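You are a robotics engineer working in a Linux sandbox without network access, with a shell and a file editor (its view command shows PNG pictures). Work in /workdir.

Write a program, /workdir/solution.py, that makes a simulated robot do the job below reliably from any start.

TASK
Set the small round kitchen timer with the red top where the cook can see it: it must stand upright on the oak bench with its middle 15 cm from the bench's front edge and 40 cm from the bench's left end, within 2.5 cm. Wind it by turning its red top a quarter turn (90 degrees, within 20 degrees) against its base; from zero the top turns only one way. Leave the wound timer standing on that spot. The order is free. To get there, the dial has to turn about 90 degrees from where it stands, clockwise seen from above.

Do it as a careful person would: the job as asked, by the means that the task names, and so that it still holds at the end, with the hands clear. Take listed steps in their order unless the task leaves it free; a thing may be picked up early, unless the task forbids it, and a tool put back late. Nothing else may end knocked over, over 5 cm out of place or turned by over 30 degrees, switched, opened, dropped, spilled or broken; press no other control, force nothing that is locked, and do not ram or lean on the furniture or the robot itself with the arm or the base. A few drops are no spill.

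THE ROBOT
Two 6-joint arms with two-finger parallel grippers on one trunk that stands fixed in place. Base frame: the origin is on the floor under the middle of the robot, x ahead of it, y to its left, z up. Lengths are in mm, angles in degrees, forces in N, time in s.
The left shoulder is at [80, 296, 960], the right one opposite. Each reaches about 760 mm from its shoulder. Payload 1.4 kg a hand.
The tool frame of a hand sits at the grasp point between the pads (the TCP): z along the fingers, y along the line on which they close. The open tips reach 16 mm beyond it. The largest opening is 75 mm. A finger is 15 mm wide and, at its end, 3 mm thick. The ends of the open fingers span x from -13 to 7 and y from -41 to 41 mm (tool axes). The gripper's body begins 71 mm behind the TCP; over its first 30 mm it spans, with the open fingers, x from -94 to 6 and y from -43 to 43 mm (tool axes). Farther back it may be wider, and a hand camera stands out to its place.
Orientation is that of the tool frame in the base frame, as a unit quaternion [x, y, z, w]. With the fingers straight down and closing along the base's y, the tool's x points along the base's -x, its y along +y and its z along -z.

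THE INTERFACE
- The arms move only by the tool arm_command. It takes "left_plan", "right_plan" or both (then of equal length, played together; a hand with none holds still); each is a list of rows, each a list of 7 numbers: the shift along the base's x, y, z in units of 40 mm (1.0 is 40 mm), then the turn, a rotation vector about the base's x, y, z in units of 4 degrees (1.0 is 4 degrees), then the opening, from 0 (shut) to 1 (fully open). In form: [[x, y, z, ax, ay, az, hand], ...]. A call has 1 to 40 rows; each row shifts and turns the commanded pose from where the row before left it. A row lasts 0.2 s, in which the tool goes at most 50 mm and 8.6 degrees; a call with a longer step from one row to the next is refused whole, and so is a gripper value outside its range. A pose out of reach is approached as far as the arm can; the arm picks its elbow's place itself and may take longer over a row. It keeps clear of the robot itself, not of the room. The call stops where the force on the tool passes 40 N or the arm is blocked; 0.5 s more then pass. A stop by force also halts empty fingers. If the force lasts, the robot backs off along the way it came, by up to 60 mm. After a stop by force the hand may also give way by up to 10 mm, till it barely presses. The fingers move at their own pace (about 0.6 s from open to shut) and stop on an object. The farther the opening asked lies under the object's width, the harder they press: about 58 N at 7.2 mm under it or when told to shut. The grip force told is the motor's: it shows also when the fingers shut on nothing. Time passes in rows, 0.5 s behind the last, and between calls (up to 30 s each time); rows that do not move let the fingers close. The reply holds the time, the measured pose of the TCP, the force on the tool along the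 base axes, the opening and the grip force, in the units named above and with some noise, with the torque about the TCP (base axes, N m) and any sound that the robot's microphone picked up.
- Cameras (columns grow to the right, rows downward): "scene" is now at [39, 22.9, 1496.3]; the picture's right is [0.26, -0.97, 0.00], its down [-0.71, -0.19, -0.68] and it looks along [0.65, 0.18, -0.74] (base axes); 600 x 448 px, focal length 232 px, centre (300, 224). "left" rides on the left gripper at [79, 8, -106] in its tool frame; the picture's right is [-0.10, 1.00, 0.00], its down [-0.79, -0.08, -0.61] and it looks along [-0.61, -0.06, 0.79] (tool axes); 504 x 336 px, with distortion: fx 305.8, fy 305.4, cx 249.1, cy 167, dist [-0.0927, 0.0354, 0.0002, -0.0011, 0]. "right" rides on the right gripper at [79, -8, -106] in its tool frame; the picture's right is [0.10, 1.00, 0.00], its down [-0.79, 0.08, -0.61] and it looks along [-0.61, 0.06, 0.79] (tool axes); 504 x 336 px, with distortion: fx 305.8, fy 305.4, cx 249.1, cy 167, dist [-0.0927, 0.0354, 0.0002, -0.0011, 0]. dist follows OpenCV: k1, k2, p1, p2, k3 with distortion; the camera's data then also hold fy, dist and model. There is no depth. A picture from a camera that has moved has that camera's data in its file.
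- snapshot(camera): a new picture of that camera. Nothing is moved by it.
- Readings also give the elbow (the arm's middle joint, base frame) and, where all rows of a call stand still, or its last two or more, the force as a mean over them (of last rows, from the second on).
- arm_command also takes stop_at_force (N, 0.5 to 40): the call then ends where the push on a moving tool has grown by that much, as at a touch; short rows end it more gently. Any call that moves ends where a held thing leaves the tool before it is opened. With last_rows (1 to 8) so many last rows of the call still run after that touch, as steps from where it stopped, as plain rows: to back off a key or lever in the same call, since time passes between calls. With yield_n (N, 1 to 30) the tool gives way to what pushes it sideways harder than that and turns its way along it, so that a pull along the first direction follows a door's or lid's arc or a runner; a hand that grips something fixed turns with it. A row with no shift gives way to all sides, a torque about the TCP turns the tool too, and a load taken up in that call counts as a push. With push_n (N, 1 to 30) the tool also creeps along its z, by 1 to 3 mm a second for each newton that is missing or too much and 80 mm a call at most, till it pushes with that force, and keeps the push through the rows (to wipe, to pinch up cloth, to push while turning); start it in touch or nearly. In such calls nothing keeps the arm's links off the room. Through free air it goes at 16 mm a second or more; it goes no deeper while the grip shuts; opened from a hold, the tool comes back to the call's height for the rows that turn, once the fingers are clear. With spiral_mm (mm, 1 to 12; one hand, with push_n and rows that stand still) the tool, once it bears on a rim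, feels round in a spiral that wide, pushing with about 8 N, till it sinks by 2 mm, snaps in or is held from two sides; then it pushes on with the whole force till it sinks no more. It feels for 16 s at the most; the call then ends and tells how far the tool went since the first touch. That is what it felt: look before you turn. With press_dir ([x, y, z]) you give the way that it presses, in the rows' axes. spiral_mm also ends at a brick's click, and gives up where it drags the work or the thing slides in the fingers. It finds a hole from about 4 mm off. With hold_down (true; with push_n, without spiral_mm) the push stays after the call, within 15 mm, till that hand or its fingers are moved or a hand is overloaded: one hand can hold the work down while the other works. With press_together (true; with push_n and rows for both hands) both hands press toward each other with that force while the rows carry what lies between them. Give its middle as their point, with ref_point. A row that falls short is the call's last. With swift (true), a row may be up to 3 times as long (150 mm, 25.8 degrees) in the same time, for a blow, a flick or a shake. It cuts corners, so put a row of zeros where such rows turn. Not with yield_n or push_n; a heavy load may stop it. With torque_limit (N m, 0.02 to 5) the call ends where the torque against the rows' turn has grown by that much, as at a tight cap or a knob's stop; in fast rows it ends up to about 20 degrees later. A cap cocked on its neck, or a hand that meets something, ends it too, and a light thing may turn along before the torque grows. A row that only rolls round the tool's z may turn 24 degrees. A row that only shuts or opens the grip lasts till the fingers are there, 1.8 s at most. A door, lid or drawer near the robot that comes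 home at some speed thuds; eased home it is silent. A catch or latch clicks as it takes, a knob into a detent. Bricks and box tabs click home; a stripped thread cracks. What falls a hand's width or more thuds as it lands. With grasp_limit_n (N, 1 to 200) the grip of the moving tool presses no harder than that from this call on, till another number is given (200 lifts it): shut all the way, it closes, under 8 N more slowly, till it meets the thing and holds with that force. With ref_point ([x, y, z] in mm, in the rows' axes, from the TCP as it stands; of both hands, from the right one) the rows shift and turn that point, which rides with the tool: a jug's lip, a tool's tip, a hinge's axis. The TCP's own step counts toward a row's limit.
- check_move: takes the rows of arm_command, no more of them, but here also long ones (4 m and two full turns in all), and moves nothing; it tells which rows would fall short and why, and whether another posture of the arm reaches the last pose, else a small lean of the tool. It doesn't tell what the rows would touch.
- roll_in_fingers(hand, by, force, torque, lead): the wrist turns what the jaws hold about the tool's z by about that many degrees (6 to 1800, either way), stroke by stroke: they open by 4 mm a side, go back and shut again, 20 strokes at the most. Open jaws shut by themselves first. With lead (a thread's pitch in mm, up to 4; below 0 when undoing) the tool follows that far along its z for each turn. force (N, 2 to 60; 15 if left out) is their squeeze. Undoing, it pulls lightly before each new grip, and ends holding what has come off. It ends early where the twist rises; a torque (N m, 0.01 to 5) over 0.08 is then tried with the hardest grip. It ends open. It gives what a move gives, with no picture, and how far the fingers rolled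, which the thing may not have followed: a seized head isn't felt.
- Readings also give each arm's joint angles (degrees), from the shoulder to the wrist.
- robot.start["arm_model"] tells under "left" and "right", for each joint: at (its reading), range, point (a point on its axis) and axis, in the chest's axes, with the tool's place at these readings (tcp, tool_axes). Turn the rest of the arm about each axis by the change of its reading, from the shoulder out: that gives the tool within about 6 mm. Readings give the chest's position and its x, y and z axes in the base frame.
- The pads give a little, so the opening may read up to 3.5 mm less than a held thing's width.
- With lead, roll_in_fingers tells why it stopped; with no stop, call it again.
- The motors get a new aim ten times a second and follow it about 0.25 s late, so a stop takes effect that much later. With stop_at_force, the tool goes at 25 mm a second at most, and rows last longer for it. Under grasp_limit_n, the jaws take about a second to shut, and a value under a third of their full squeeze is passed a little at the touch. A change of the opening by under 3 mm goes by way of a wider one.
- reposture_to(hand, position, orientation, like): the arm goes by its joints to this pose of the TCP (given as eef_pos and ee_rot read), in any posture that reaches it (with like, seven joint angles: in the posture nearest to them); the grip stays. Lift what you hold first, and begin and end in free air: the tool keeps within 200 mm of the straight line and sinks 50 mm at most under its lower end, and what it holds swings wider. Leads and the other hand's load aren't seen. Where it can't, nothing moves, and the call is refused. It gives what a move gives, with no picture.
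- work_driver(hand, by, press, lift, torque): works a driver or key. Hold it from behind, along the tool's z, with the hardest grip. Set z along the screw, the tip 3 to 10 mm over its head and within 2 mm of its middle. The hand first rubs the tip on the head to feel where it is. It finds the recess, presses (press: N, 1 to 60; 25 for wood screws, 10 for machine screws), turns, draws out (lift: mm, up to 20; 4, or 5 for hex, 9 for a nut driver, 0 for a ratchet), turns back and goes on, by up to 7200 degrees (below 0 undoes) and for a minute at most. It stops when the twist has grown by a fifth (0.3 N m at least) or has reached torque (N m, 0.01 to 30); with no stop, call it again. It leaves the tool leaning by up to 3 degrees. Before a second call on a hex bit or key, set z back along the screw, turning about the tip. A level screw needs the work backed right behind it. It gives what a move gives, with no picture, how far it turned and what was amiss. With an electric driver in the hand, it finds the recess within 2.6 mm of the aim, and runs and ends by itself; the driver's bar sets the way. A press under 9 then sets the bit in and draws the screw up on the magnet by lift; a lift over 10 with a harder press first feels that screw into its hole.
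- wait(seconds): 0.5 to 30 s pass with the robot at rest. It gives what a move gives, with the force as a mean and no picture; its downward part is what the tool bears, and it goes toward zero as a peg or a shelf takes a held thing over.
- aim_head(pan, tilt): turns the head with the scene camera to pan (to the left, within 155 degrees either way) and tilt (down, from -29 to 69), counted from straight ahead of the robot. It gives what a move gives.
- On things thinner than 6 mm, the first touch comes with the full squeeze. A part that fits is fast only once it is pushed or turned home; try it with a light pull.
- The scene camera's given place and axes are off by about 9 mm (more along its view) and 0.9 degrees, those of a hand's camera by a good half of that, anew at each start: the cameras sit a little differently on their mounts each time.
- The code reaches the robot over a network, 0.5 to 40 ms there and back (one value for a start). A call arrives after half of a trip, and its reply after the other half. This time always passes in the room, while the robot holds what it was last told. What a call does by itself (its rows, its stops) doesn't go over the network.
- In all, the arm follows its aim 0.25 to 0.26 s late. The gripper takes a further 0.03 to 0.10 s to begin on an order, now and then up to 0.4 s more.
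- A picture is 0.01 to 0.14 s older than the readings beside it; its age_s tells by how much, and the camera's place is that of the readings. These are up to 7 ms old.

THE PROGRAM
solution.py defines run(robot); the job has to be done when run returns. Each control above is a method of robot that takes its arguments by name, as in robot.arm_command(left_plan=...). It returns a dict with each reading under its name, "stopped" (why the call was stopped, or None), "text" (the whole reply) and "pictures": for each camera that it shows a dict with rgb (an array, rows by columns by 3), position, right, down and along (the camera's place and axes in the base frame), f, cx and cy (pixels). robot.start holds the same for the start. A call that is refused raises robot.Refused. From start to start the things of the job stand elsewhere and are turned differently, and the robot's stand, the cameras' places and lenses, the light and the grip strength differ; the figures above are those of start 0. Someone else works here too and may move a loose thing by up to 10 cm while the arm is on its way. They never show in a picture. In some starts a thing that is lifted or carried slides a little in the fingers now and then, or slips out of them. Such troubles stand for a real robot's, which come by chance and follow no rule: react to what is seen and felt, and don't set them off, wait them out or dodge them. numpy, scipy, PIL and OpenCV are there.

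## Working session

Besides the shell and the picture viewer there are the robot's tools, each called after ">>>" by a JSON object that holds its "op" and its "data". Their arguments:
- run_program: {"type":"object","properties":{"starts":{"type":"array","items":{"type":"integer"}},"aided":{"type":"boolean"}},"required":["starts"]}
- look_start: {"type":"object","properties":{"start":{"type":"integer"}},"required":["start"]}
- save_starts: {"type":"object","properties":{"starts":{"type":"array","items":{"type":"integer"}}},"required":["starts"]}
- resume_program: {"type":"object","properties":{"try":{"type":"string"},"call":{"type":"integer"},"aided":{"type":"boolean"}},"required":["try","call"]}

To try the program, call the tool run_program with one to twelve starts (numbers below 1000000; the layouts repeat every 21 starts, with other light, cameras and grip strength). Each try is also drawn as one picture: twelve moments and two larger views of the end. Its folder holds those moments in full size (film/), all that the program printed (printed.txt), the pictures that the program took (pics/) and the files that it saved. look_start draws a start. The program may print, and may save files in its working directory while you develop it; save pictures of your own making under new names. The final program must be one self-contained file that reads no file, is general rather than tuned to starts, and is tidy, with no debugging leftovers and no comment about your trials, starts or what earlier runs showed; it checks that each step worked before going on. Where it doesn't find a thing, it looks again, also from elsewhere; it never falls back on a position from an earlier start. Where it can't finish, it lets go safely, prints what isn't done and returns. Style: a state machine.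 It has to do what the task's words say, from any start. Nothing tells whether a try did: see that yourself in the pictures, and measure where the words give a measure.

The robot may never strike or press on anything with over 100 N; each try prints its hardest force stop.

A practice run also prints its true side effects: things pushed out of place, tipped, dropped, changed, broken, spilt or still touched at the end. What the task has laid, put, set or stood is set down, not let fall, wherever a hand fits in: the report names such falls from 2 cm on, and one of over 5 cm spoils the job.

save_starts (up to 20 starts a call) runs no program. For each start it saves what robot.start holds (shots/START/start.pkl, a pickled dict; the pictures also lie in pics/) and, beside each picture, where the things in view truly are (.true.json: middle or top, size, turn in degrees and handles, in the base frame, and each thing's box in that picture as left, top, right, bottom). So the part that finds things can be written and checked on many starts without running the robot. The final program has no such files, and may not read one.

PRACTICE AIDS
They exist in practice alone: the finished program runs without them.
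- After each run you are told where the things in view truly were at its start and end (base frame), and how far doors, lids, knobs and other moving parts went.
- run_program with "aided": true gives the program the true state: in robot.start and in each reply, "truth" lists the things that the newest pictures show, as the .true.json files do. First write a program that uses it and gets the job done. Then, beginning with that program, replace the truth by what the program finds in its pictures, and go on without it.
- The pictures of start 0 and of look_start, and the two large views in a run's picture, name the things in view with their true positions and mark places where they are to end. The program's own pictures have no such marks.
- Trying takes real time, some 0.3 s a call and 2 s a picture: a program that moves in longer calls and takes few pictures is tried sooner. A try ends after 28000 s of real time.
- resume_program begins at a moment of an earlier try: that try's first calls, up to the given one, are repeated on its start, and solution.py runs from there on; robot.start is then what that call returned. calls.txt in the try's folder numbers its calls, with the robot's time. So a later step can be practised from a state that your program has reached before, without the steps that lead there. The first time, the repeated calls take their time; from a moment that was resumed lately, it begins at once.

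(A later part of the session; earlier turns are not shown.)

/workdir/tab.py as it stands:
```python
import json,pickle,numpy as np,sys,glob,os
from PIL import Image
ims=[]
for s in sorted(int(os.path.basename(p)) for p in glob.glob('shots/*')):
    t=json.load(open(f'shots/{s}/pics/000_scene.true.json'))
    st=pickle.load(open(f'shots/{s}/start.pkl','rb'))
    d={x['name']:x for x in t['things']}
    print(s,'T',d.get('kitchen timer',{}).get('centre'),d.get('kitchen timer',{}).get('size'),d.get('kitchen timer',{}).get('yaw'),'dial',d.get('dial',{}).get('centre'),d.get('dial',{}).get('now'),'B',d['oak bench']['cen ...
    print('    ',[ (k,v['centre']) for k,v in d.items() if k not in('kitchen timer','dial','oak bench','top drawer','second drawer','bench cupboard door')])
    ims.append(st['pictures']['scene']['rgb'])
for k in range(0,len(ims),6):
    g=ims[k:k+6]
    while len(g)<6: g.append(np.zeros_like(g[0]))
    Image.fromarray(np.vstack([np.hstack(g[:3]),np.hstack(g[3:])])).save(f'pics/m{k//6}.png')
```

```bash
cd /workdir; python3 tab.py | grep ' T ' | sed -n 21,40p | cut -c1-200; python3 - <<'E'
import json,pickle,numpy as np
from PIL import Image
ims=[]
for s in [0,4,8,9,11,13,15,17]:
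    t=json.load(open(f'shots/{s}/pics/000_scene.true.json'))
    st=pickle.load(open(f'shots/{s}/start.pkl','rb'))
    b=[x for x in t['things'] if x['name']=='kitchen timer'][0]['box']
    cx,cy=(b[0]+b[2])//2,(b[1]+b[3])//2-4
    ims.append(np.array(Image.fromarray(st['pictures']['scene']['rgb']).crop((cx-25,cy-25,cx+25,cy+25)).resize((300,300),Image.BICUBIC)))
Image.fromarray(np.vstack([np.hstack(ims[:4]),np.hstack(ims[4:])])).save('pics/z.png')
E
```

```text
20 T [592.0, -186.0, 921.0] [62.0, 62.0, 34.0] -128.0 dial [592.0, -186.0, 952.0] 0.0 B [720.0, -370.0, 887.0] [1820.0, 759.0, 34.0] -90.0 L [296.7, 376.7, 886.5] R [291.7, -376.9, 884.4] [10.2, 56.8]
21 T [646.0, -139.0, 921.0] [62.0, 62.0, 34.0] -91.0 dial [646.0, -139.0, 952.0] 0.0 B [720.0, -370.0, 887.0] [1820.0, 759.0, 34.0] -90.0 L [296.9, 247.0, 885.8] R [293.2, -378.3, 884.5] [26.1, 44.9] 
22 T [542.0, -230.0, 921.0] [62.0, 62.0, 34.0] -90.0 dial [542.0, -230.0, 952.0] 0.0 B [770.0, -420.0, 887.0] [1820.0, 759.0, 34.0] -90.0 L [306.9, 302.4, 885.0] R [306.5, -300.2, 884.4] [6.9, 57.6] 2
23 T [605.0, -296.0, 921.0] [62.0, 62.0, 34.0] -132.0 dial [605.0, -296.0, 952.0] 0.0 B [720.0, -370.0, 887.0] [1820.0, 759.0, 34.0] -90.0 L [293.5, 376.8, 884.5] R [291.7, -376.2, 884.3] [10.0, 53.9]
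24 T [621.0, -138.0, 921.0] [62.0, 62.0, 34.0] -16.0 dial [621.0, -138.0, 952.0] 0.0 B [670.0, -370.0, 887.0] [1820.0, 759.0, 34.0] -90.0 L [305.9, 302.5, 1033.1] R [237.9, -463.9, 1034.9] [15.5, 41.3
25 T [628.0, -268.0, 921.0] [62.0, 62.0, 34.0] 162.0 dial [628.0, -268.0, 952.0] 0.0 B [720.0, -370.0, 887.0] [1820.0, 759.0, 34.0] -90.0 L [294.3, 378.8, 884.7] R [289.4, -375.2, 884.2] [16.3, 48.5] 
26 T [640.0, -272.0, 921.0] [62.0, 62.0, 34.0] 27.0 dial [640.0, -272.0, 952.0] 0.0 B [720.0, -370.0, 887.0] [1820.0, 759.0, 34.0] -90.0 L [293.3, 377.4, 885.4] R [293.2, -378.4, 884.7] [15.8, 40.5] 2
27 T [651.0, -262.0, 921.0] [62.0, 62.0, 34.0] 97.0 dial [651.0, -262.0, 952.0] 0.0 B [720.0, -370.0, 887.0] [1820.0, 759.0, 34.0] -90.0 L [292.1, 376.3, 884.4] R [292.4, -376.1, 884.2] [12.4, 36.1] 2
28 T [568.0, -125.0, 921.0] [62.0, 62.0, 34.0] -49.0 dial [568.0, -125.0, 952.0] 0.0 B [670.0, -320.0, 887.0] [1820.0, 759.0, 34.0] -90.0 L [305.3, 302.3, 1033.1] R [235.0, -461.2, 1034.0] [14.8, 64.5
29 T [557.0, -334.0, 921.0] [62.0, 62.0, 34.0] -2.0 dial [557.0, -334.0, 952.0] 0.0 B [670.0, -370.0, 887.0] [1820.0, 759.0, 34.0] -90.0 L [305.2, 299.0, 1031.4] R [236.6, -463.1, 1034.4] [8.1, 47.9] 
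30 T [520.0, -180.0, 921.0] [62.0, 62.0, 34.0] -90.0 dial [520.0, -180.0, 952.0] 0.0 B [720.0, -370.0, 887.0] [1820.0, 759.0, 34.0] -90.0 L [294.8, 246.2, 888.1] R [293.1, -377.9, 884.4] [11.9, 49.8] 
31 T [549.0, -154.0, 921.0] [62.0, 62.0, 34.0] -18.0 dial [549.0, -154.0, 952.0] 0.0 B [670.0, -320.0, 887.0] [1820.0, 759.0, 34.0] -90.0 L [309.3, 300.5, 1033.0] R [238.1, -461.3, 1034.2] [18.1, 46.9
32 T [608.0, -242.0, 921.0] [62.0, 62.0, 34.0] -174.0 dial [608.0, -242.0, 952.0] 0.0 B [670.0, -370.0, 887.0] [1820.0, 759.0, 34.0] -90.0 L [306.5, 299.6, 1033.4] R [236.7, -462.7, 1034.5] [16.0, 60.
33 T [550.0, -43.0, 921.0] [62.0, 62.0, 34.0] 9.0 dial [550.0, -43.0, 952.0] 0.0 B [670.0, -320.0, 887.0] [1820.0, 759.0, 34.0] -90.0 L [305.6, 301.9, 1032.9] R [236.5, -462.6, 1034.0] [16.3, 58.1] 23
34 T [621.0, -146.0, 921.0] [62.0, 62.0, 34.0] 72.0 dial [621.0, -146.0, 952.0] 0.0 B [720.0, -370.0, 887.0] [1820.0, 759.0, 34.0] -90.0 L [298.6, 243.9, 885.9] R [295.9, -376.5, 885.8] [13.8, 49.1] 2
35 T [653.0, -267.0, 921.0] [62.0, 62.0, 34.0] -170.0 dial [653.0, -267.0, 952.0] 0.0 B [770.0, -320.0, 887.0] [1820.0, 759.0, 34.0] -90.0 L [302.8, 300.2, 888.2] R [306.6, -300.0, 884.0] [1.3, 38.1] 
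36 T [606.0, -110.0, 921.0] [62.0, 62.0, 34.0] 154.0 dial [606.0, -110.0, 952.0] 0.0 B [670.0, -320.0, 887.0] [1820.0, 759.0, 34.0] -90.0 L [305.9, 298.2, 1032.9] R [236.4, -462.9, 1034.4] [18.3, 63.7
37 T [680.0, -219.0, 921.0] [62.0, 62.0, 34.0] 22.0 dial [680.0, -219.0, 952.0] 0.0 B [720.0, -370.0, 887.0] [1820.0, 759.0, 34.0] -90.0 L [290.3, 375.0, 886.0] R [292.2, -378.1, 884.3] [16.8, 56.4] 2
38 T [702.0, -107.0, 921.0] [62.0, 62.0, 34.0] 17.0 dial [702.0, -107.0, 952.0] 0.0 B [720.0, -370.0, 887.0] [1820.0, 759.0, 34.0] -90.0 L [293.4, 375.8, 884.5] R [293.1, -375.8, 884.4] [18.5, 49.2] 2
39 T [679.0, -72.0, 921.0] [62.0, 62.0, 34.0] -40.0 dial [679.0, -72.0, 952.0] 0.0 B [720.0, -370.0, 887.0] [1820.0, 759.0, 34.0] -90.0 L [292.3, 378.3, 885.4] R [293.6, -378.3, 884.5] [15.2, 43.9] 27
```

View /workdir/pics/z.png

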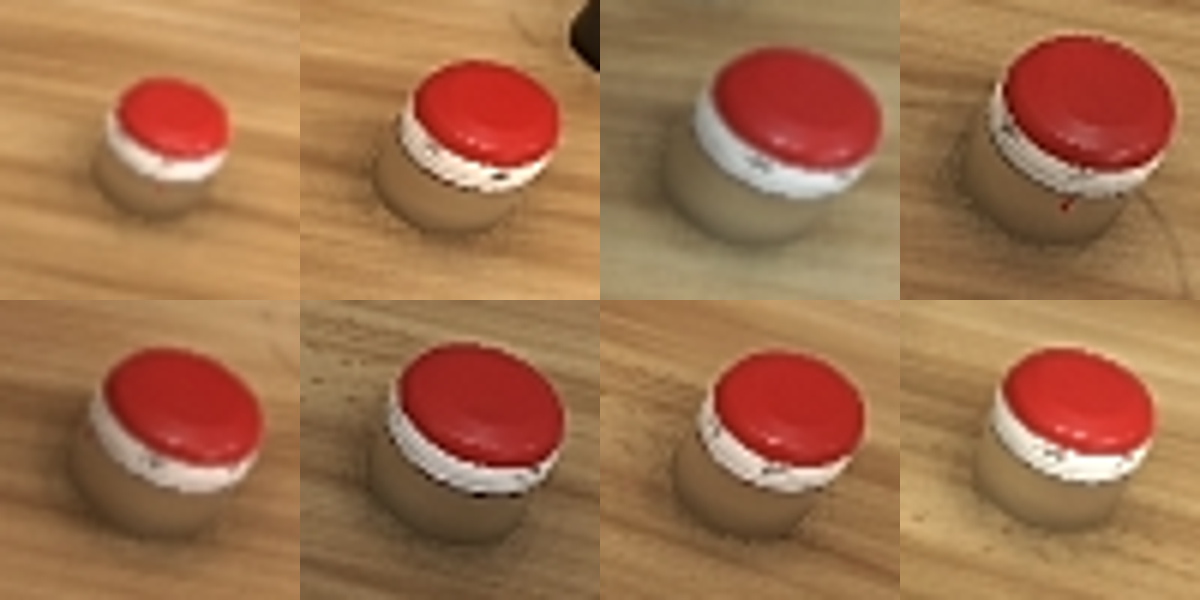

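```bash
cd /workdir; cat > kin.py <<'E'
import numpy as np, pickle
from scipy.spatial.transform import Rotation as Rot
from scipy.optimize import least_squares
class Arm:
    def __init__(s, model, chest):
        s.at=np.array(model['at']); s.rng=np.array(model['range']); s.pt=np.array(model['point'])+chest; s.ax=np.array(model['axis'])
        s.tcp=np.array(model['tcp'])+chest; s.R=np.array(model['tool_axes']).T
        s.idx=[i for i in range(7) if s.rng[i,1]>s.rng[i,0]]
    def fk(s,q6,pts=False):
        R=np.eye(3); t=np.zeros(3); P=[]
        for k,i in enumerate(s.idx):
            P.append(R@s.pt[i]+t)
            r=Rot.from_rotvec(s.ax[i]/np.linalg.norm(s.ax[i])*np.radians(q6[k]-s.at[i])).as_matrix()
            t=t+R@(s.pt[i]-r@s.pt[i]); R=R@r
        if pts: return P
        return R@s.tcp+t, R@s.R
    def ik(s,p,R,q0=None):
        q0=s.at[s.idx] if q0 is None else q0
        def f(q):
            a,b=s.fk(q); return np.r_[a-p, 200*Rot.from_matrix(b@R.T).as_rotvec()]
        lo,hi=s.rng[s.idx].T
        r=least_squares(f,np.clip(q0,lo+.1,hi-.1),bounds=(lo,hi))
        return r.x,np.linalg.norm(r.fun)
def toolR(head,pitch,roll=0):
    h,p=np.radians([head,pitch]); d=np.array([np.cos(h),np.sin(h),0]); up=np.array([0,0,1.])
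    z=d*np.cos(p)-up*np.sin(p); y=np.cross(up,d); x=np.cross(y,z)
    return np.c_[x,y,z]@Rot.from_euler('z',roll,degrees=True).as_matrix()
st=pickle.load(open('/workdir/shots/0/start.pkl','rb'))
L=Arm(st['arm_model']['left'],np.array(st['chest position'])); Rr=Arm(st['arm_model']['right'],np.array(st['chest position']))
E
python3 - <<'E'
from kin import *
np.set_printoptions(precision=0,suppress=True,linewidth=200)
print('right pick')
for t in [(702,-107),(679,-72),(646,-139),(550,-43),(680,-219),(520,-180),(490,140),(540,190),(540,90),(440,190)]:
    h=np.degrees(np.arctan2(t[1]+300,t[0]-60))
    out=[]
    for p in range(25,95,5):
        q,e=Rr.ik(np.array([*t,950.]),toolR(h,p))
        if e<1: out.append((p,int(q[2])))
    print(t,round(h),out)
print('left')
for t in [(440,190),(440,140),(490,140),(540,90),(540,190),(450,100),(702,-107),(550,-43)]:
    h=np.degrees(np.arctan2(t[1]-300,t[0]-60))
    for p in (90,75,60,45,35):
        out=[]
        for dh in range(-120,121,15):
            q,e=L.ik(np.array([*t,950.]),toolR(h+dh,p))
            if e<1: out.append(dh)
        print(t,round(h),p,out)
print(L.ik(np.array([400,140,950.]),toolR(-20,90)))
E
```

```text
right pick
(702, -107) 17 [(25, 62), (30, 52), (35, 36)]
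(679, -72) 20 [(25, 67), (30, 58), (35, 46), (40, 19)]
(646, -139) 15 [(25, 88), (30, 81), (35, 73), (40, 64), (45, 51), (50, 33)]
(550, -43) 28 [(25, 105), (30, 99), (35, 93), (40, 85), (45, 77), (50, 67), (55, 56), (60, 40)]
(680, -219) 7 [(25, 82), (30, 74), (35, 65), (40, 54), (45, 38)]
(520, -180) 15 [(25, 125), (30, 120), (35, 114), (40, 108), (45, 102), (50, 95), (55, 87), (60, 79), (65, 70), (70, 60), (75, 47), (80, 25)]
(490, 140) 46 [(25, 85), (30, 78), (35, 70), (40, 60), (45, 46), (50, 18)]
(540, 190) 46 [(25, 53), (30, 40)]
(540, 90) 39 [(25, 84), (30, 77), (35, 69), (40, 58), (45, 44)]
(440, 190) 52 [(25, 84), (30, 76), (35, 68), (40, 57), (45, 43)]
left
(440, 190) -16 90 [-120, -105, -90, -75, -60, -45, -30, -15, 0, 15, 30, 45, 60, 75, 90, 105, 120]
(440, 190) -16 75 [-105, -90, -75, -60, -45, -30, -15, 0, 15, 30, 45, 60, 75, 90, 105]
(440, 190) -16 60 [-90, -75, -60, -45, -30, -15, 0, 15, 30, 45, 60, 75, 90]
(440, 190) -16 45 [-90, -75, -60, -45, -30, -15, 0, 15, 30, 45, 60, 75, 90]
(440, 190) -16 35 [-75, -60, -45, -30, -15, 0, 15, 30, 45, 60, 75]
(440, 140) -23 90 [-120, -105, -90, -75, -60, -45, -30, -15, 0, 15, 30, 45, 60, 75, 90, 105, 120]
(440, 140) -23 75 [-105, -90, -75, -60, -45, -30, -15, 0, 15, 30, 45, 60, 75, 90, 105]
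(440, 140) -23 60 [-90, -75, -60, -45, -30, -15, 0, 15, 30, 45, 60, 75, 90]
(440, 140) -23 45 [-75, -60, -45, -30, -15, 0, 15, 30, 45, 60, 75]
(440, 140) -23 35 [-75, -60, -45, -30, -15, 0, 15, 30, 45, 60, 75]
(490, 140) -20 90 [-120, -105, -90, 90, 105, 120]
(490, 140) -20 75 [-75, -60, -45, -30, -15, 0, 15, 30, 45, 60, 75]
(490, 140) -20 60 [-75, -60, -45, -30, -15, 0, 15, 30, 45, 60, 75]
(490, 140) -20 45 [-75, -60, -45, -30, -15, 0, 15, 30, 45, 60, 75]
(490, 140) -20 35 [-75, -60, -45, -30, -15, 0, 15, 30, 45, 60, 75]
(540, 90) -24 90 []
(540, 90) -24 75 []
(540, 90) -24 60 [-45, -30, -15, 0, 15, 30, 45]
(540, 90) -24 45 [-60, -45, -30, -15, 0, 15, 30, 45, 60]
(540, 90) -24 35 [-60, -45, -30, -15, 0, 15, 30, 45, 60]
(540, 190) -13 90 []
(540, 190) -13 75 [-45, -30, -15, 0, 15, 30, 45]
(540, 190) -13 60 [-75, -60, -45, -30, -15, 0, 15, 30, 45, 60, 75]
(540, 190) -13 45 [-75, -60, -45, -30, -15, 0, 15, 30, 45, 60, 75]
(540, 190) -13 35 [-75, -60, -45, -30, -15, 0, 15, 30, 45, 60, 75]
(450, 100) -27 90 [-120, -105, -90, -75, -60, 60, 75, 90, 105, 120]
(450, 100) -27 75 [-90, -75, -60, -45, -30, -15, 0, 15, 30, 45, 60, 75, 90]
(450, 100) -27 60 [-90, -75, -60, -45, -30, -15, 0, 15, 30, 45, 60, 75, 90]
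(450, 100) -27 45 [-75, -60, -45, -30, -15, 0, 15, 30, 45, 60, 75]
(450, 100) -27 35 [-75, -60, -45, -30, -15, 0, 15, 30, 45, 60, 75]
(702, -107) -32 90 []
(702, -107) -32 75 []
(702, -107) -32 60 []
(702, -107) -32 45 []
(702, -107) -32 35 []
(550, -43) -35 90 []
(550, -43) -35 75 []
(550, -43) -35 60 []
(550, -43) -35 45 [-30, -15, 0, 15, 30]
(550, -43) -35 35 [-45, -30, -15, 0, 15, 30, 45]
(array([25., 34., 67., 79., 90.,  5.]), np.float64(1.0086239701438551e-12))
```

```bash
cd /workdir; cat > solution.py <<'E'
import numpy as np, pickle, os, sys
from scipy.spatial.transform import Rotation as Rot
np.set_printoptions(precision=1,suppress=True,linewidth=200)
def toolR(head,pitch,roll=0):
    h,p=np.radians([head,pitch]); d=np.array([np.cos(h),np.sin(h),0]); up=np.array([0,0,1.])
    z=d*np.cos(p)-up*np.sin(p); y=np.cross(up,d); x=np.cross(y,z)
    return np.c_[x,y,z]@Rot.from_euler('z',roll,degrees=True).as_matrix()
def run(robot):
    print(os.getcwd(), os.listdir('.'), os.path.exists('/workdir/kin.py'))
    st={'r':robot.start}; log=[]
    cmd={h:[np.array(robot.start[h+'_eef_pos']),Rot.from_quat(robot.start[h+'_ee_rot']).as_matrix()] for h in('left','right')}
    def move(h,p,R=None,g=1,step=30,**kw):
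        p0,R0=cmd[h]; R=R0 if R is None else R; p=np.array(p,float)
        rv=Rot.from_matrix(R@R0.T).as_rotvec(degrees=True)
        n=int(max(1,np.ceil(np.linalg.norm(p-p0)/step),np.ceil(np.linalg.norm(rv)/6)))
        rows=[[*((p-p0)/n/40),*(rv/n/4),g]]*n
        r=robot.arm_command(**{h+'_plan':rows},**kw); cmd[h]=[p,R]; st['r']=r
        Rm=Rot.from_quat(r[h+'_ee_rot']).as_matrix()
        print(h,p,'err',np.array(r[h+'_eef_pos'])-p,Rot.from_matrix(Rm@R.T).as_rotvec(degrees=True),r[h+'_wrist_force'],r[h+'_wrist_torque'],r['stopped'],list(r['pictures']))
        return r
    def snap(c):
        r=robot.snapshot(camera=c); log.append((c,r)); return r
    T=np.array([x for x in robot.start['truth'] if x['name']=='kitchen timer'][0]['centre'])
    print(robot.start['truth'])
    for h in('left','right'): r=move(h,cmd[h][0]*[1,1,0]+[0,0,1040])
    print(r['text'])
    hd=np.degrees(np.arctan2(T[1]+300,T[0]-60)); R=toolR(hd,32)
    r=move('right',[T[0],T[1],955]-R[:,2]*160,R)
    print(r['text'])
    r=snap('right'); print(r['text']); snap('scene')
    r=move('right',[T[0],T[1],955]-R[:,2]*100,R); snap('right')
    r=move('right',[T[0],T[1],960]-R[:,2]*70,R); snap('right')
    r=robot.aim_head(pan=-10,tilt=45); print(r['text'],list(r['pictures'])); snap('scene')
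    r=move('right',cmd['right'][0],R,g=0.5); snap('right')
    r=move('right',cmd['right'][0],R,g=0); snap('right')
    r=move('left',[400,100,1100],toolR(-90,0));
    r=robot.aim_head(pan=20,tilt=45); snap('scene'); snap('left')
    r=move('left',[400,100,1100],toolR(-90,0,90)); snap('scene')
    pickle.dump(log,open('log.pkl','wb'))
E
```

```text
(no output)
```

>>> {"op": "run_program", "data": {"starts": [0], "aided": true}}

```text
start 0: the program ran to its end; ended at 21 s after 21 calls; force stops 0; side effects: none; picture: runs/004_start0/film.png
truly, at the start (base frame, mm): kitchen timer middle [646.0, -139.0, 921.0], turned -91.0 degrees; oak bench middle [720.0, -370.0, 887.0], turned -90.0 degrees; dial middle [646.0, -139.0, 952.0], turned to 0.0 degrees (shut 0.0, open 355.0); top drawer middle [567.0, -350.0, 779.0], slid to 0.0 (shut 0.0, open 475.0); second drawer middle [567.0, -350.0, 635.0], slid to 0.0 (shut 0.0, open 475.0); bench cupboard door middle [369.0, 237.0, 510.0], turned to 0.0 degrees (shut 0.0, open 108.0); kettle switch middle [673.0, 303.0, 942.0], turned to 0.0 degrees (shut 0.0, open 14.0); toaster browning dial middle [652.0, 50.0, 942.0], turned to 100.0 degrees (shut 0.0, open 250.0)
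truly, at the end (base frame, mm): kitchen timer middle [646.0, -210.0, 921.0], turned -86.0 degrees; oak bench middle [720.0, -370.0, 887.0], turned -90.0 degrees; dial middle [646.0, -210.0, 952.0], turned to 0.0 degrees (shut 0.0, open 355.0); toaster browning dial middle [652.0, 50.0, 942.0], turned to 100.0 degrees (shut 0.0, open 250.0); toaster cancel button middle [655.0, 110.0, 942.0], slid to -0.0 (shut 0.0, open 2.0); top drawer middle [567.0, -350.0, 779.0], slid to 0.0 (shut 0.0, open 475.0); pepper mill middle [750.0, -399.0, 981.0], turned -90.0 degrees; toaster lever middle [761.0, 80.0, 1030.0], slid to -0.0 (shut 0.0, open 76.0); pepper mill head middle [750.0, -399.0, 1087.0], turned to -0.0 degrees (shut 0.0, open 360.0); toaster middle [792.0, 80.0, 999.0], turned -90.0 degrees; second drawer middle [567.0, -350.0, 635.0], slid to 0.0 (shut 0.0, open 475.0); kitchen scale middle [710.0, -580.0, 913.0], turned -96.0 degrees
truly, parts that move: dial turns from 0 (shut) to 355 (open) degrees: 0 at the start, 0 to 0 on the way, 0 at the end; top drawer slides from 0 (shut) to 475 (open) mm: 0 at the start, 0 to 0 on the way, 0 at the end; second drawer slides from 0 (shut) to 475 (open) mm: 0 at the start, 0 to 0 on the way, 0 at the end; bench cupboard door turns from 0 (shut) to 108 (open) degrees: 0 at the start, 0 to 0 on the way, 0 at the end; kettle switch turns from 0 (shut) to 14 (open) degrees: 0 at the start, 0 to 0 on the way, 0 at the end; toaster browning dial turns from 0 (shut) to 250 (open) degrees: 100 at the start, 100 to 100 on the way, 100 at the end; pepper mill head turns from 0 (shut) to 360 (open) degrees: -0 at the start, -0 to -0 on the way, -0 at the end; toaster lever slides from 0 (shut) to 76 (open) mm: -0 at the start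, -0 to -0 on the way, -0 at the end
 degrees)
right joints allow a turn about the tool's z of: [140.0, -100.0]
chest position: [0.0, -0.1, 960.0]
chest axes: [[1.0, 0.0, 0.0], [0.0, 1.0, 0.0], [0.0, 0.0, 1.0]]
head pan, tilt: [15.1, 47.3]
right [ 515.2 -174.9 1039.8] err [1.1 1.4 2. ] [ 0.1 -0.4  0. ] [0.0, -1.7, 1.5] [-0.01, 0.15, 0.1] None []
t: 6.3
left_eef_pos: [297.9, 245.2, 1032.9]
left_ee_rot: [0.0, 1.0, 0.003, 0.002]
left_wrist_force: [-3.2, 1.5, -2.0]
left_wrist_torque: [-0.03, -0.04, -0.03]
left_finger_gap: 75.1
left_grip_force: 0.0
left_joint angles: [11.2, 4.3, 0.0, 88.1, 87.6, 90.3, 11.1]
left_elbow: [99.4, 291.7, 1226.0]
right_eef_pos: [516.3, -173.5, 1041.8]
right_ee_rot: [-0.117, 0.865, 0.065, 0.484]
right_wrist_force: [0.0, -1.7, 1.5]
right_wrist_torque: [-0.01, 0.15, 0.1]
right_finger_gap: 75.0
right_grip_force: 0.0
right_joint angles: [15.5, 4.4, 0.0, 103.5, 13.7, 90.1, 0.1]
right_elbow: [98.6, -287.1, 1222.8]
right joints allow a turn about the tool's z of: [120.0, -120.0]
chest position: [0.0, -0.1, 960.0]
chest axes: [[1.0, 0.0, 0.0], [0.0, 1.0, 0.0], [0.0, 0.0, 1.0]]
head pan, tilt: [15.1, 47.3]
taken
right [ 564.2 -161.5 1008. ] err [-3.9 -0.3 -3.4] [-0.   0.3  0. ] [-8.6, -1.9, -1.5] [-0.02, 0.08, -0.02] None []
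right [ 588.8 -154.7  997.1] err [-4.   0.4 -4.2] [-0.1  0.5 -0. ] [-7.4, -1.5, -1.8] [0.03, 0.04, 0.05] None []
t: 9.4
left_eef_pos: [298.0, 245.1, 1032.9]
left_ee_rot: [0.0, 1.0, 0.003, 0.002]
left_wrist_force: [-3.0, 1.4, -2.5]
left_wrist_torque: [0.0, -0.04, -0.02]
left_finger_gap: 75.1
left_grip_force: 0.1
left_joint angles: [11.2, 4.3, 0.0, 88.1, 87.6, 90.3, 11.2]
left_elbow: [99.4, 291.7, 1226.0]
right_eef_pos: [584.9, -154.3, 993.0]
right_ee_rot: [-0.117, 0.868, 0.065, 0.477]
right_wrist_force: [-4.6, -0.8, -1.1]
right_wrist_torque: [-0.02, 0.06, 0.03]
right_finger_gap: 75.0
right_grip_force: 0.0
right_joint angles: [15.5, 21.7, 0.0, 92.7, 8.1, 90.1, 0.0]
right_elbow: [173.4, -268.1, 1206.0]
chest position: [0.0, -0.1, 960.0]
chest axes: [[1.0, 0.0, 0.0], [0.0, 1.0, 0.0], [0.0, 0.0, 1.0]]
head pan, tilt: [-9.9, 45.0] []
right [ 588.8 -154.7  997.1] err [-3.6  0.7 -3.7] [-0.1  0.3  0.1] [-3.6, -0.5, -1.0] [-0.01, 0.09, -0.01] None []
right [ 588.8 -154.7  997.1] err [-3.   0.3 -3.3] [0.  0.1 0. ] [-2.3, -0.6, -0.3] [0.06, 0.04, -0.01] None []
left [ 400.  100. 1100.] err [ 1.5  1.9 -1.7] [-0.5 -0.5  0.7] [-0.1, 0.4, 2.1] [0.0, 0.04, 0.09] None []
left [ 400.  100. 1100.] err [-0.5  0.7 -1.8] [-0.2  0.1 -0.1] [-0.3, 1.1, 2.5] [0.0, 0.05, -0.01] None []
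```

```bash
cd /workdir; ls -R runs/004_start0 | head -60; cat runs/004_start0/calls.txt | cut -c1-200; head -c 2500 runs/004_start0/printed.txt
```

```text
runs/004_start0:
calls.txt
film
film.png
log.pkl
pics
printed.txt
solution.py

runs/004_start0/film:
00_0s.png
01_6s.png
02_6s.png
03_6s.png
04_9s.png
05_9s.png
06_16s.png
07_16s.png
08_18s.png
09_21s.png
10_21s.png
11_21s.png

runs/004_start0/pics:
000_left.json
000_left.png
000_right.json
000_right.png
000_scene.json
000_scene.png
005_right.json
005_right.png
006_scene.json
006_scene.png
008_right.json
008_right.png
010_right.json
010_right.png
012_scene.json
012_scene.png
014_right.json
014_right.png
016_right.json
016_right.png
020_scene.json
020_scene.png
021_left.json
021_left.png
023_scene.json
023_scene.png
1 1.8 s arm_command
2 3.5 s arm_command
3 6.3 s arm_command
4 6.3 s snapshot
5 6.3 s snapshot
6 7.3 s arm_command
7 7.3 s snapshot
8 8.1 s arm_command
9 8.1 s snapshot
10 9.4 s aim_head
11 9.5 s snapshot
12 10.4 s arm_command
13 10.4 s snapshot
14 11.4 s arm_command
15 11.4 s snapshot
16 16.1 s arm_command
17 17.5 s aim_head
18 17.6 s snapshot
19 17.6 s snapshot
20 21.1 s arm_command
21 21.2 s snapshot
/workdir/runs/004_start0 ['.link', 'solution.py', 'printed.txt', 'pics'] True
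[{'name': 'kitchen timer', 'centre': [646.0, -139.0, 921.0], 'size': [62.0, 62.0, 34.0], 'yaw': -91.0, 'tilt': 0, 'foot_top_z': [904.0, 938.0]}, {'name': 'oak bench', 'centre': [720.0, -370.0, 887.0], 'size': [1820.0, 759.0, 34.0], 'yaw': -90.0, 'tilt': 0, 'foot_top_z': [870.0, 904.0]}, {'name': 'dial', 'centre': [646.0, -139.0, 952.0], 'moves': 'turns', 'axis': [0.0, 0.0, -1.0], 'pivot': [646.0, -139.0, 943.0], 'now': 0.0, 'shut_open': [0.0, 355.0]}, {'name': 'top drawer', 'centre': [567.0, -350.0, 779.0], 'handles': [[336.0, -350.0, 795.0]], 'moves': 'slides', 'axis': [-1.0, 0.0, 0.0], 'now': 0.0, 'shut_open': [0.0, 475.0]}, {'name': 'second drawer', 'centre': [567.0, -350.0, 635.0], 'handles': [[336.0, -350.0, 651.0]], 'moves': 'slides', 'axis': [-1.0, 0.0, 0.0], 'now': 0.0, 'shut_open': [0.0, 475.0]}, {'name': 'bench cupboard door', 'centre': [369.0, 237.0, 510.0], 'handles': [[336.0, -9.0, 747.0]], 'moves': 'turns', 'axis': [0.0, 0.0, -1.0], 'pivot': [360.0, 518.0, 509.0], 'now': 0.0, 'shut_open': [0.0, 108.0]}, {'name': 'kettle switch', 'centre': [673.0, 303.0, 942.0], 'handles': [[669.0, 300.0, 946.0]], 'moves': 'turns', 'axis': [0.5, -0.87, 0.0], 'pivot': [707.0, 322.0, 942.0], 'now': 0.0, 'shut_open': [0.0, 14.0]}, {'name': 'toaster browning dial', 'centre': [652.0, 50.0, 942.0], 'handles': [[651.0, 50.0, 942.0]], 'moves': 'turns', 'axis': [1.0, 0.0, 0.0], 'pivot': [658.0, 50.0, 942.0], 'now': 100.0, 'shut_open': [0.0, 250.0]}]
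left [ 298.3  246.6 1040. ] err [-0.6 -1.2 -7.2] [ 0.  -0.2 -0. ] [-3.6, 1.3, -3.2] [0.01, -0.02, -0.02] None []
right [ 293.2 -378.3 1040. ] err [-0.2  0.4 -5.1] [-0.1 -0.2  0. ] [-2.4, 2.4, -2.6] [0.0, -0.02, -0.04] None []
t: 3.5
left_eef_pos: [297.8, 245.3, 1032.8]
left_ee_rot: [0.0, 1.0, 0.003, 0.001]
left_wrist_force: [-3.4, 1.7, -2.3]
left_wrist_torque: [-0.03, -0.02, -0.04]
left_finger_gap: 75.1
left_grip_force: 0.0
left_joint angles: [11.1, 4.3, 0.0, 88.1, 87.6, 90.3, 11.1]
left_elbow: [99.4, 291.7, 1226.0]
right_eef_pos: [293.0, -377.9, 1034.9]
right_ee_rot: [-0.005, 1.0, -0.005, 0.004]
right_wrist_force: [-2.4, 2.4, -2.6]
right_wrist_torque: [0.0, -0.02, -0.04]
right_finger_gap: 75.0
right_grip_force: 0.0
right_joint angles: [-15.4, 4.0, 0.0, 87.8, 87.6, 90.4, -15.9]
right_elbow: [95.8, -310.7, 1222.1]
right hand out of reach, approached as far as the arm can: row 6 (row 6: joint 4 at its end (1 is at the shoulder); short by 4.0 mm and 
```

View /workdir/runs/004_start0/film.png

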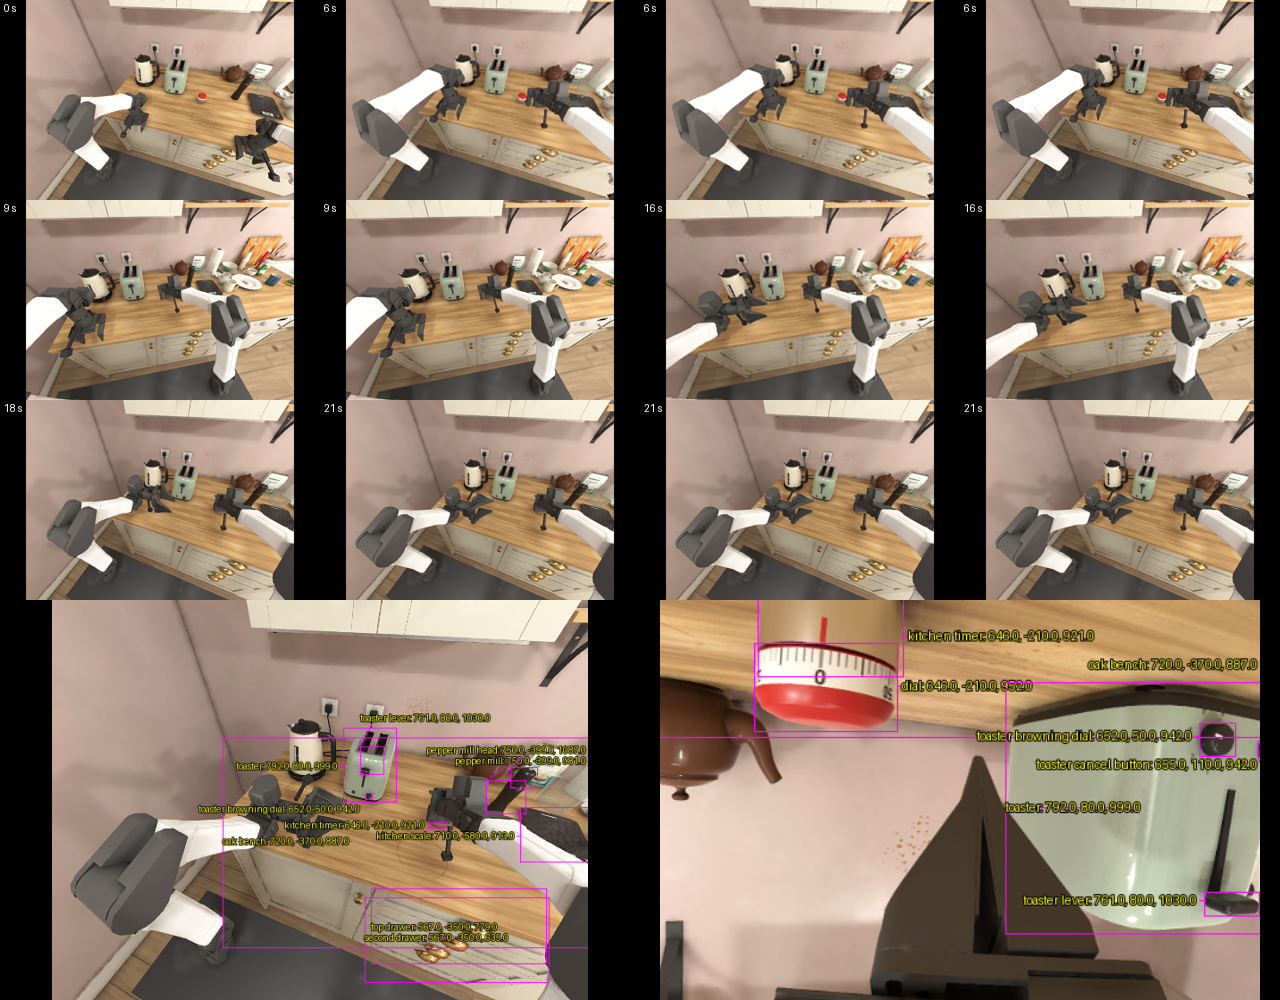

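```bash
cd /workdir; cat > mont.py <<'E'
import sys,glob,numpy as np
from PIL import Image, ImageDraw
def mont(files,out,cols=3,scale=1,flip=True):
    ims=[]
    for f in files:
        im=Image.open(f).convert('RGB')
        if flip and 'scene' not in f and 'film' not in f: im=im.rotate(180)
        im=im.resize((int(im.width*scale),int(im.height*scale)),Image.BICUBIC)
        ImageDraw.Draw(im).text((3,3),'/'.join(f.split('/')[-3::2]),fill=(0,255,255)); ims.append(im)
    w=max(i.width for i in ims); h=max(i.height for i in ims); rows=-(-len(ims)//cols)
    M=Image.new('RGB',(w*cols,h*rows))
    for k,i in enumerate(ims): M.paste(i,(k%cols*w,k//cols*h))
    M.save(out)
if __name__=='__main__':
    mont(sys.argv[3:],'/workdir/pics/m.png',int(sys.argv[1]),float(sys.argv[2]))
E
R=runs/004_start0/pics; python3 mont.py 3 1 $R/005_right.png $R/008_right.png $R/010_right.png $R/014_right.png $R/016_right.png $R/021_left.png
python3 - <<'E'
from PIL import Image
R='runs/004_start0/pics/'
M=Image.new('RGB',(1500,1000))
for k,(f,b) in enumerate([('006_scene',(380,170,540,330)),('020_scene',(200,150,360,310)),('020_scene',(400,170,560,330)),('023_scene',(200,150,360,310)),('012_scene',(260,130,420,290)),('012_scene',(40,170,200,330))]):
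    M.paste(Image.open(R+f+'.png').crop(b).resize((500,500),Image.BICUBIC).point(lambda v:int(255*(v/255)**.6)),(k%3*500,k//3*500))
M.save('pics/z.png')
E
```

```text
(no output)
```

View /workdir/pics/m.png

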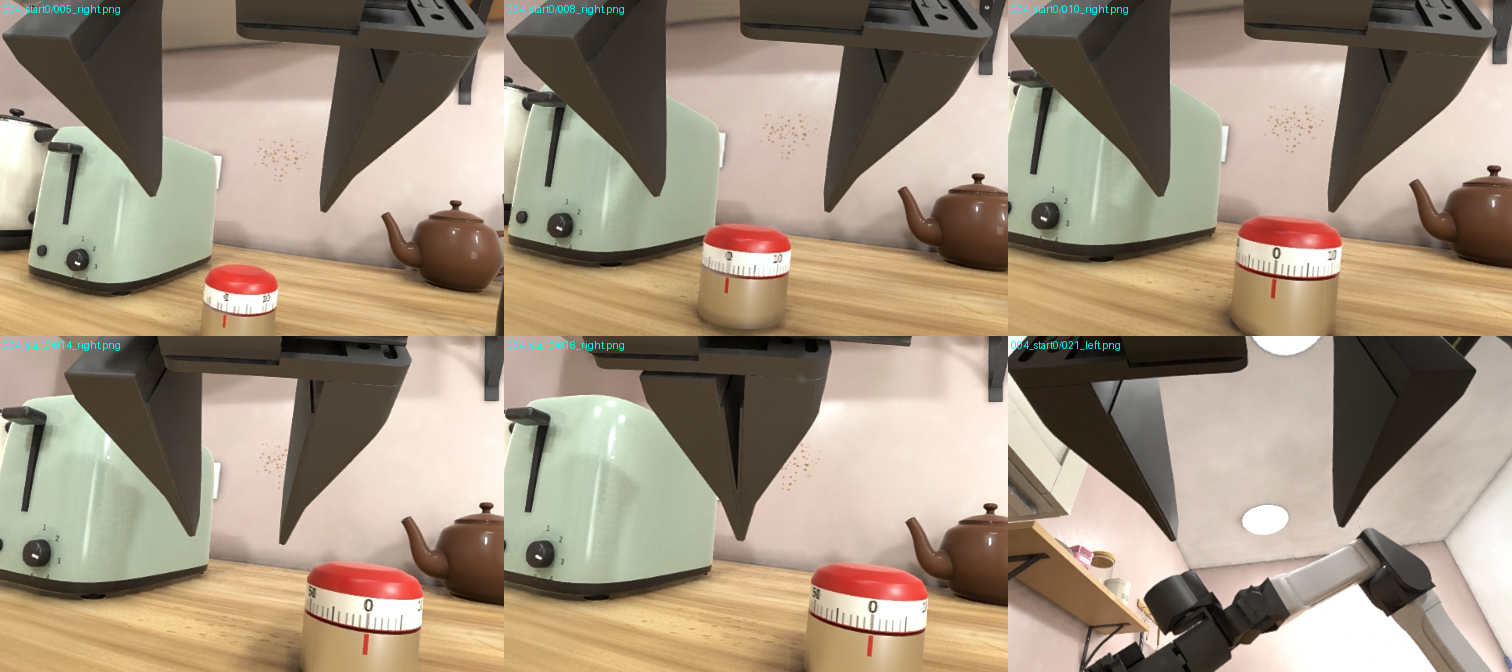

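View /workdir/pics/z.png

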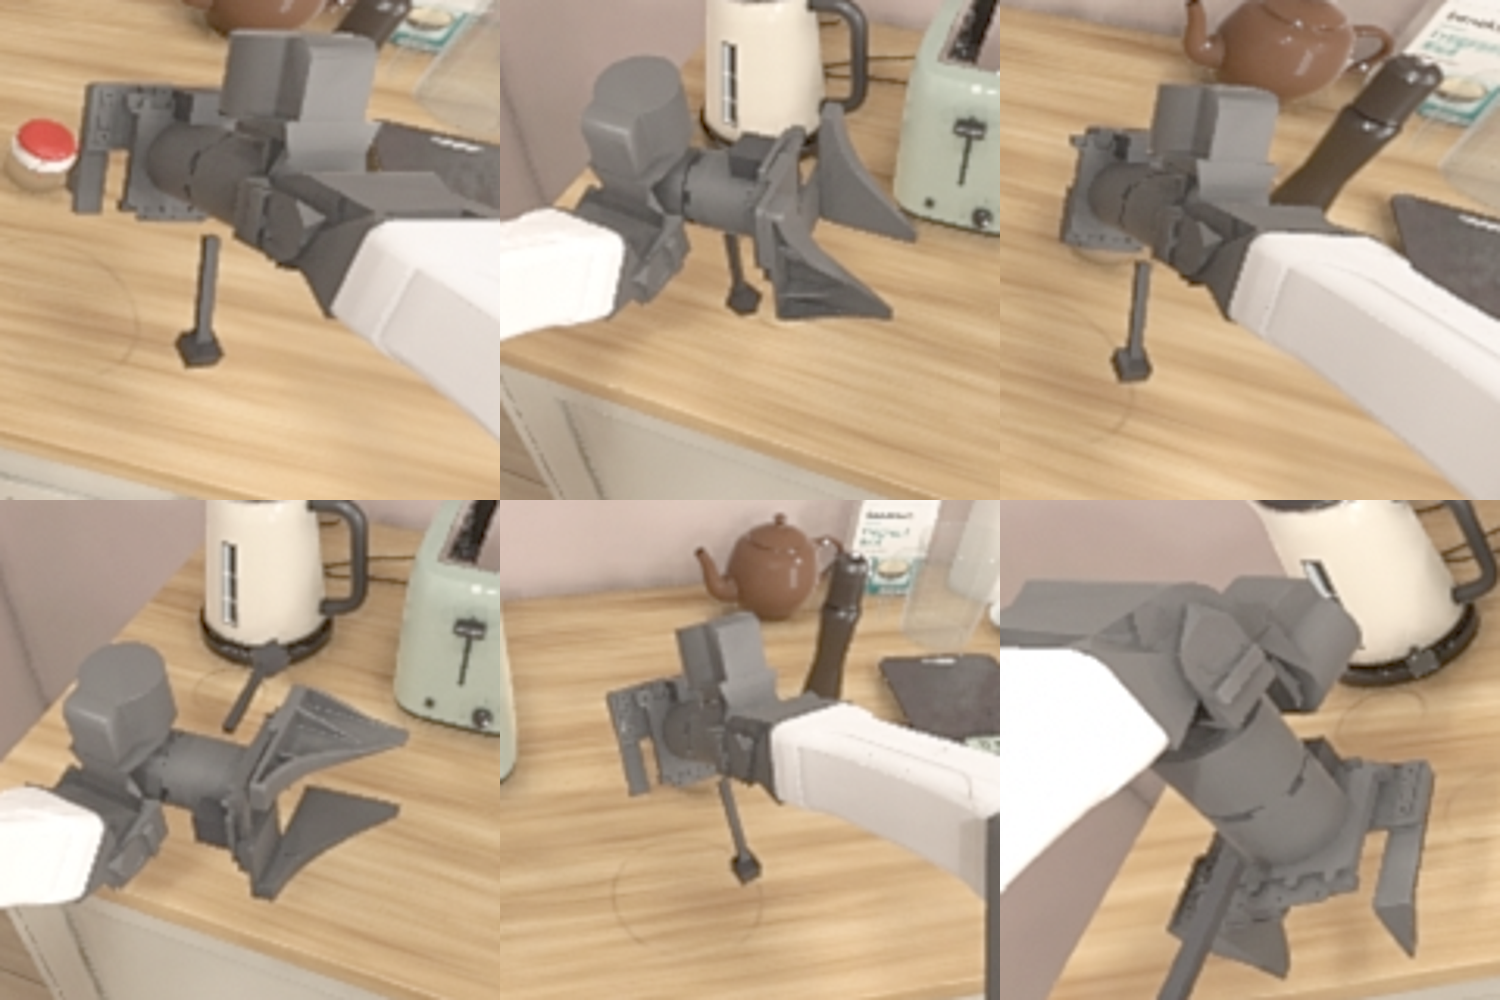

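```bash
cd /workdir; python3 - <<'E'
from PIL import Image
R='runs/004_start0/pics/'
M=Image.new('RGB',(1680,840))
for k,(f,b) in enumerate([('008_right',(180,210,300,330)),('010_right',(218,205,348,335))]):
    M.paste(Image.open(R+f+'.png').rotate(180).crop(b).resize((840,840),Image.BICUBIC),(k*840,0))
M.save('pics/z.png')
E
cat runs/004_start0/pics/010_right.json; cat shots/0/pics/000_right.true.json | head -c 600
```

```text
{"position": [459.7, -197.5, 982.6], "right": [-0.3148, 0.9456, -0.0825], "down": [-0.1101, 0.05, 0.9927], "along": [0.9428, 0.3215, 0.0885], "f": 305.8, "cx": 249.1, "cy": 167.0, "fy": 305.4, "dist": [-0.0927, 0.0354, 0.0002, -0.0011, 0], "model": "radial", "age_s": 0.09}{"time_s": 0.0, "things": [{"name": "kitchen timer", "centre": [646.0, -139.0, 921.0], "size": [62.0, 62.0, 34.0], "yaw": -91.0, "tilt": 0, "foot_top_z": [904.0, 938.0]}, {"name": "oak bench", "centre": [720.0, -370.0, 887.0], "size": [1820.0, 759.0, 34.0], "yaw": -90.0, "tilt": 0, "foot_top_z": [870.0, 904.0], "box": [-13, 190, 510, 338]}, {"name": "dial", "centre": [646.0, -139.0, 952.0], "moves": "turns", "axis": [0.0, 0.0, -1.0], "pivot": [646.0, -139.0, 943.0], "now": 0.0, "shut_open": [0.0, 355.0]}, {"name": "top drawer", "centre": [567.0, -350.0, 779.0], "handles": [[336.0, -350.0, 795.
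```

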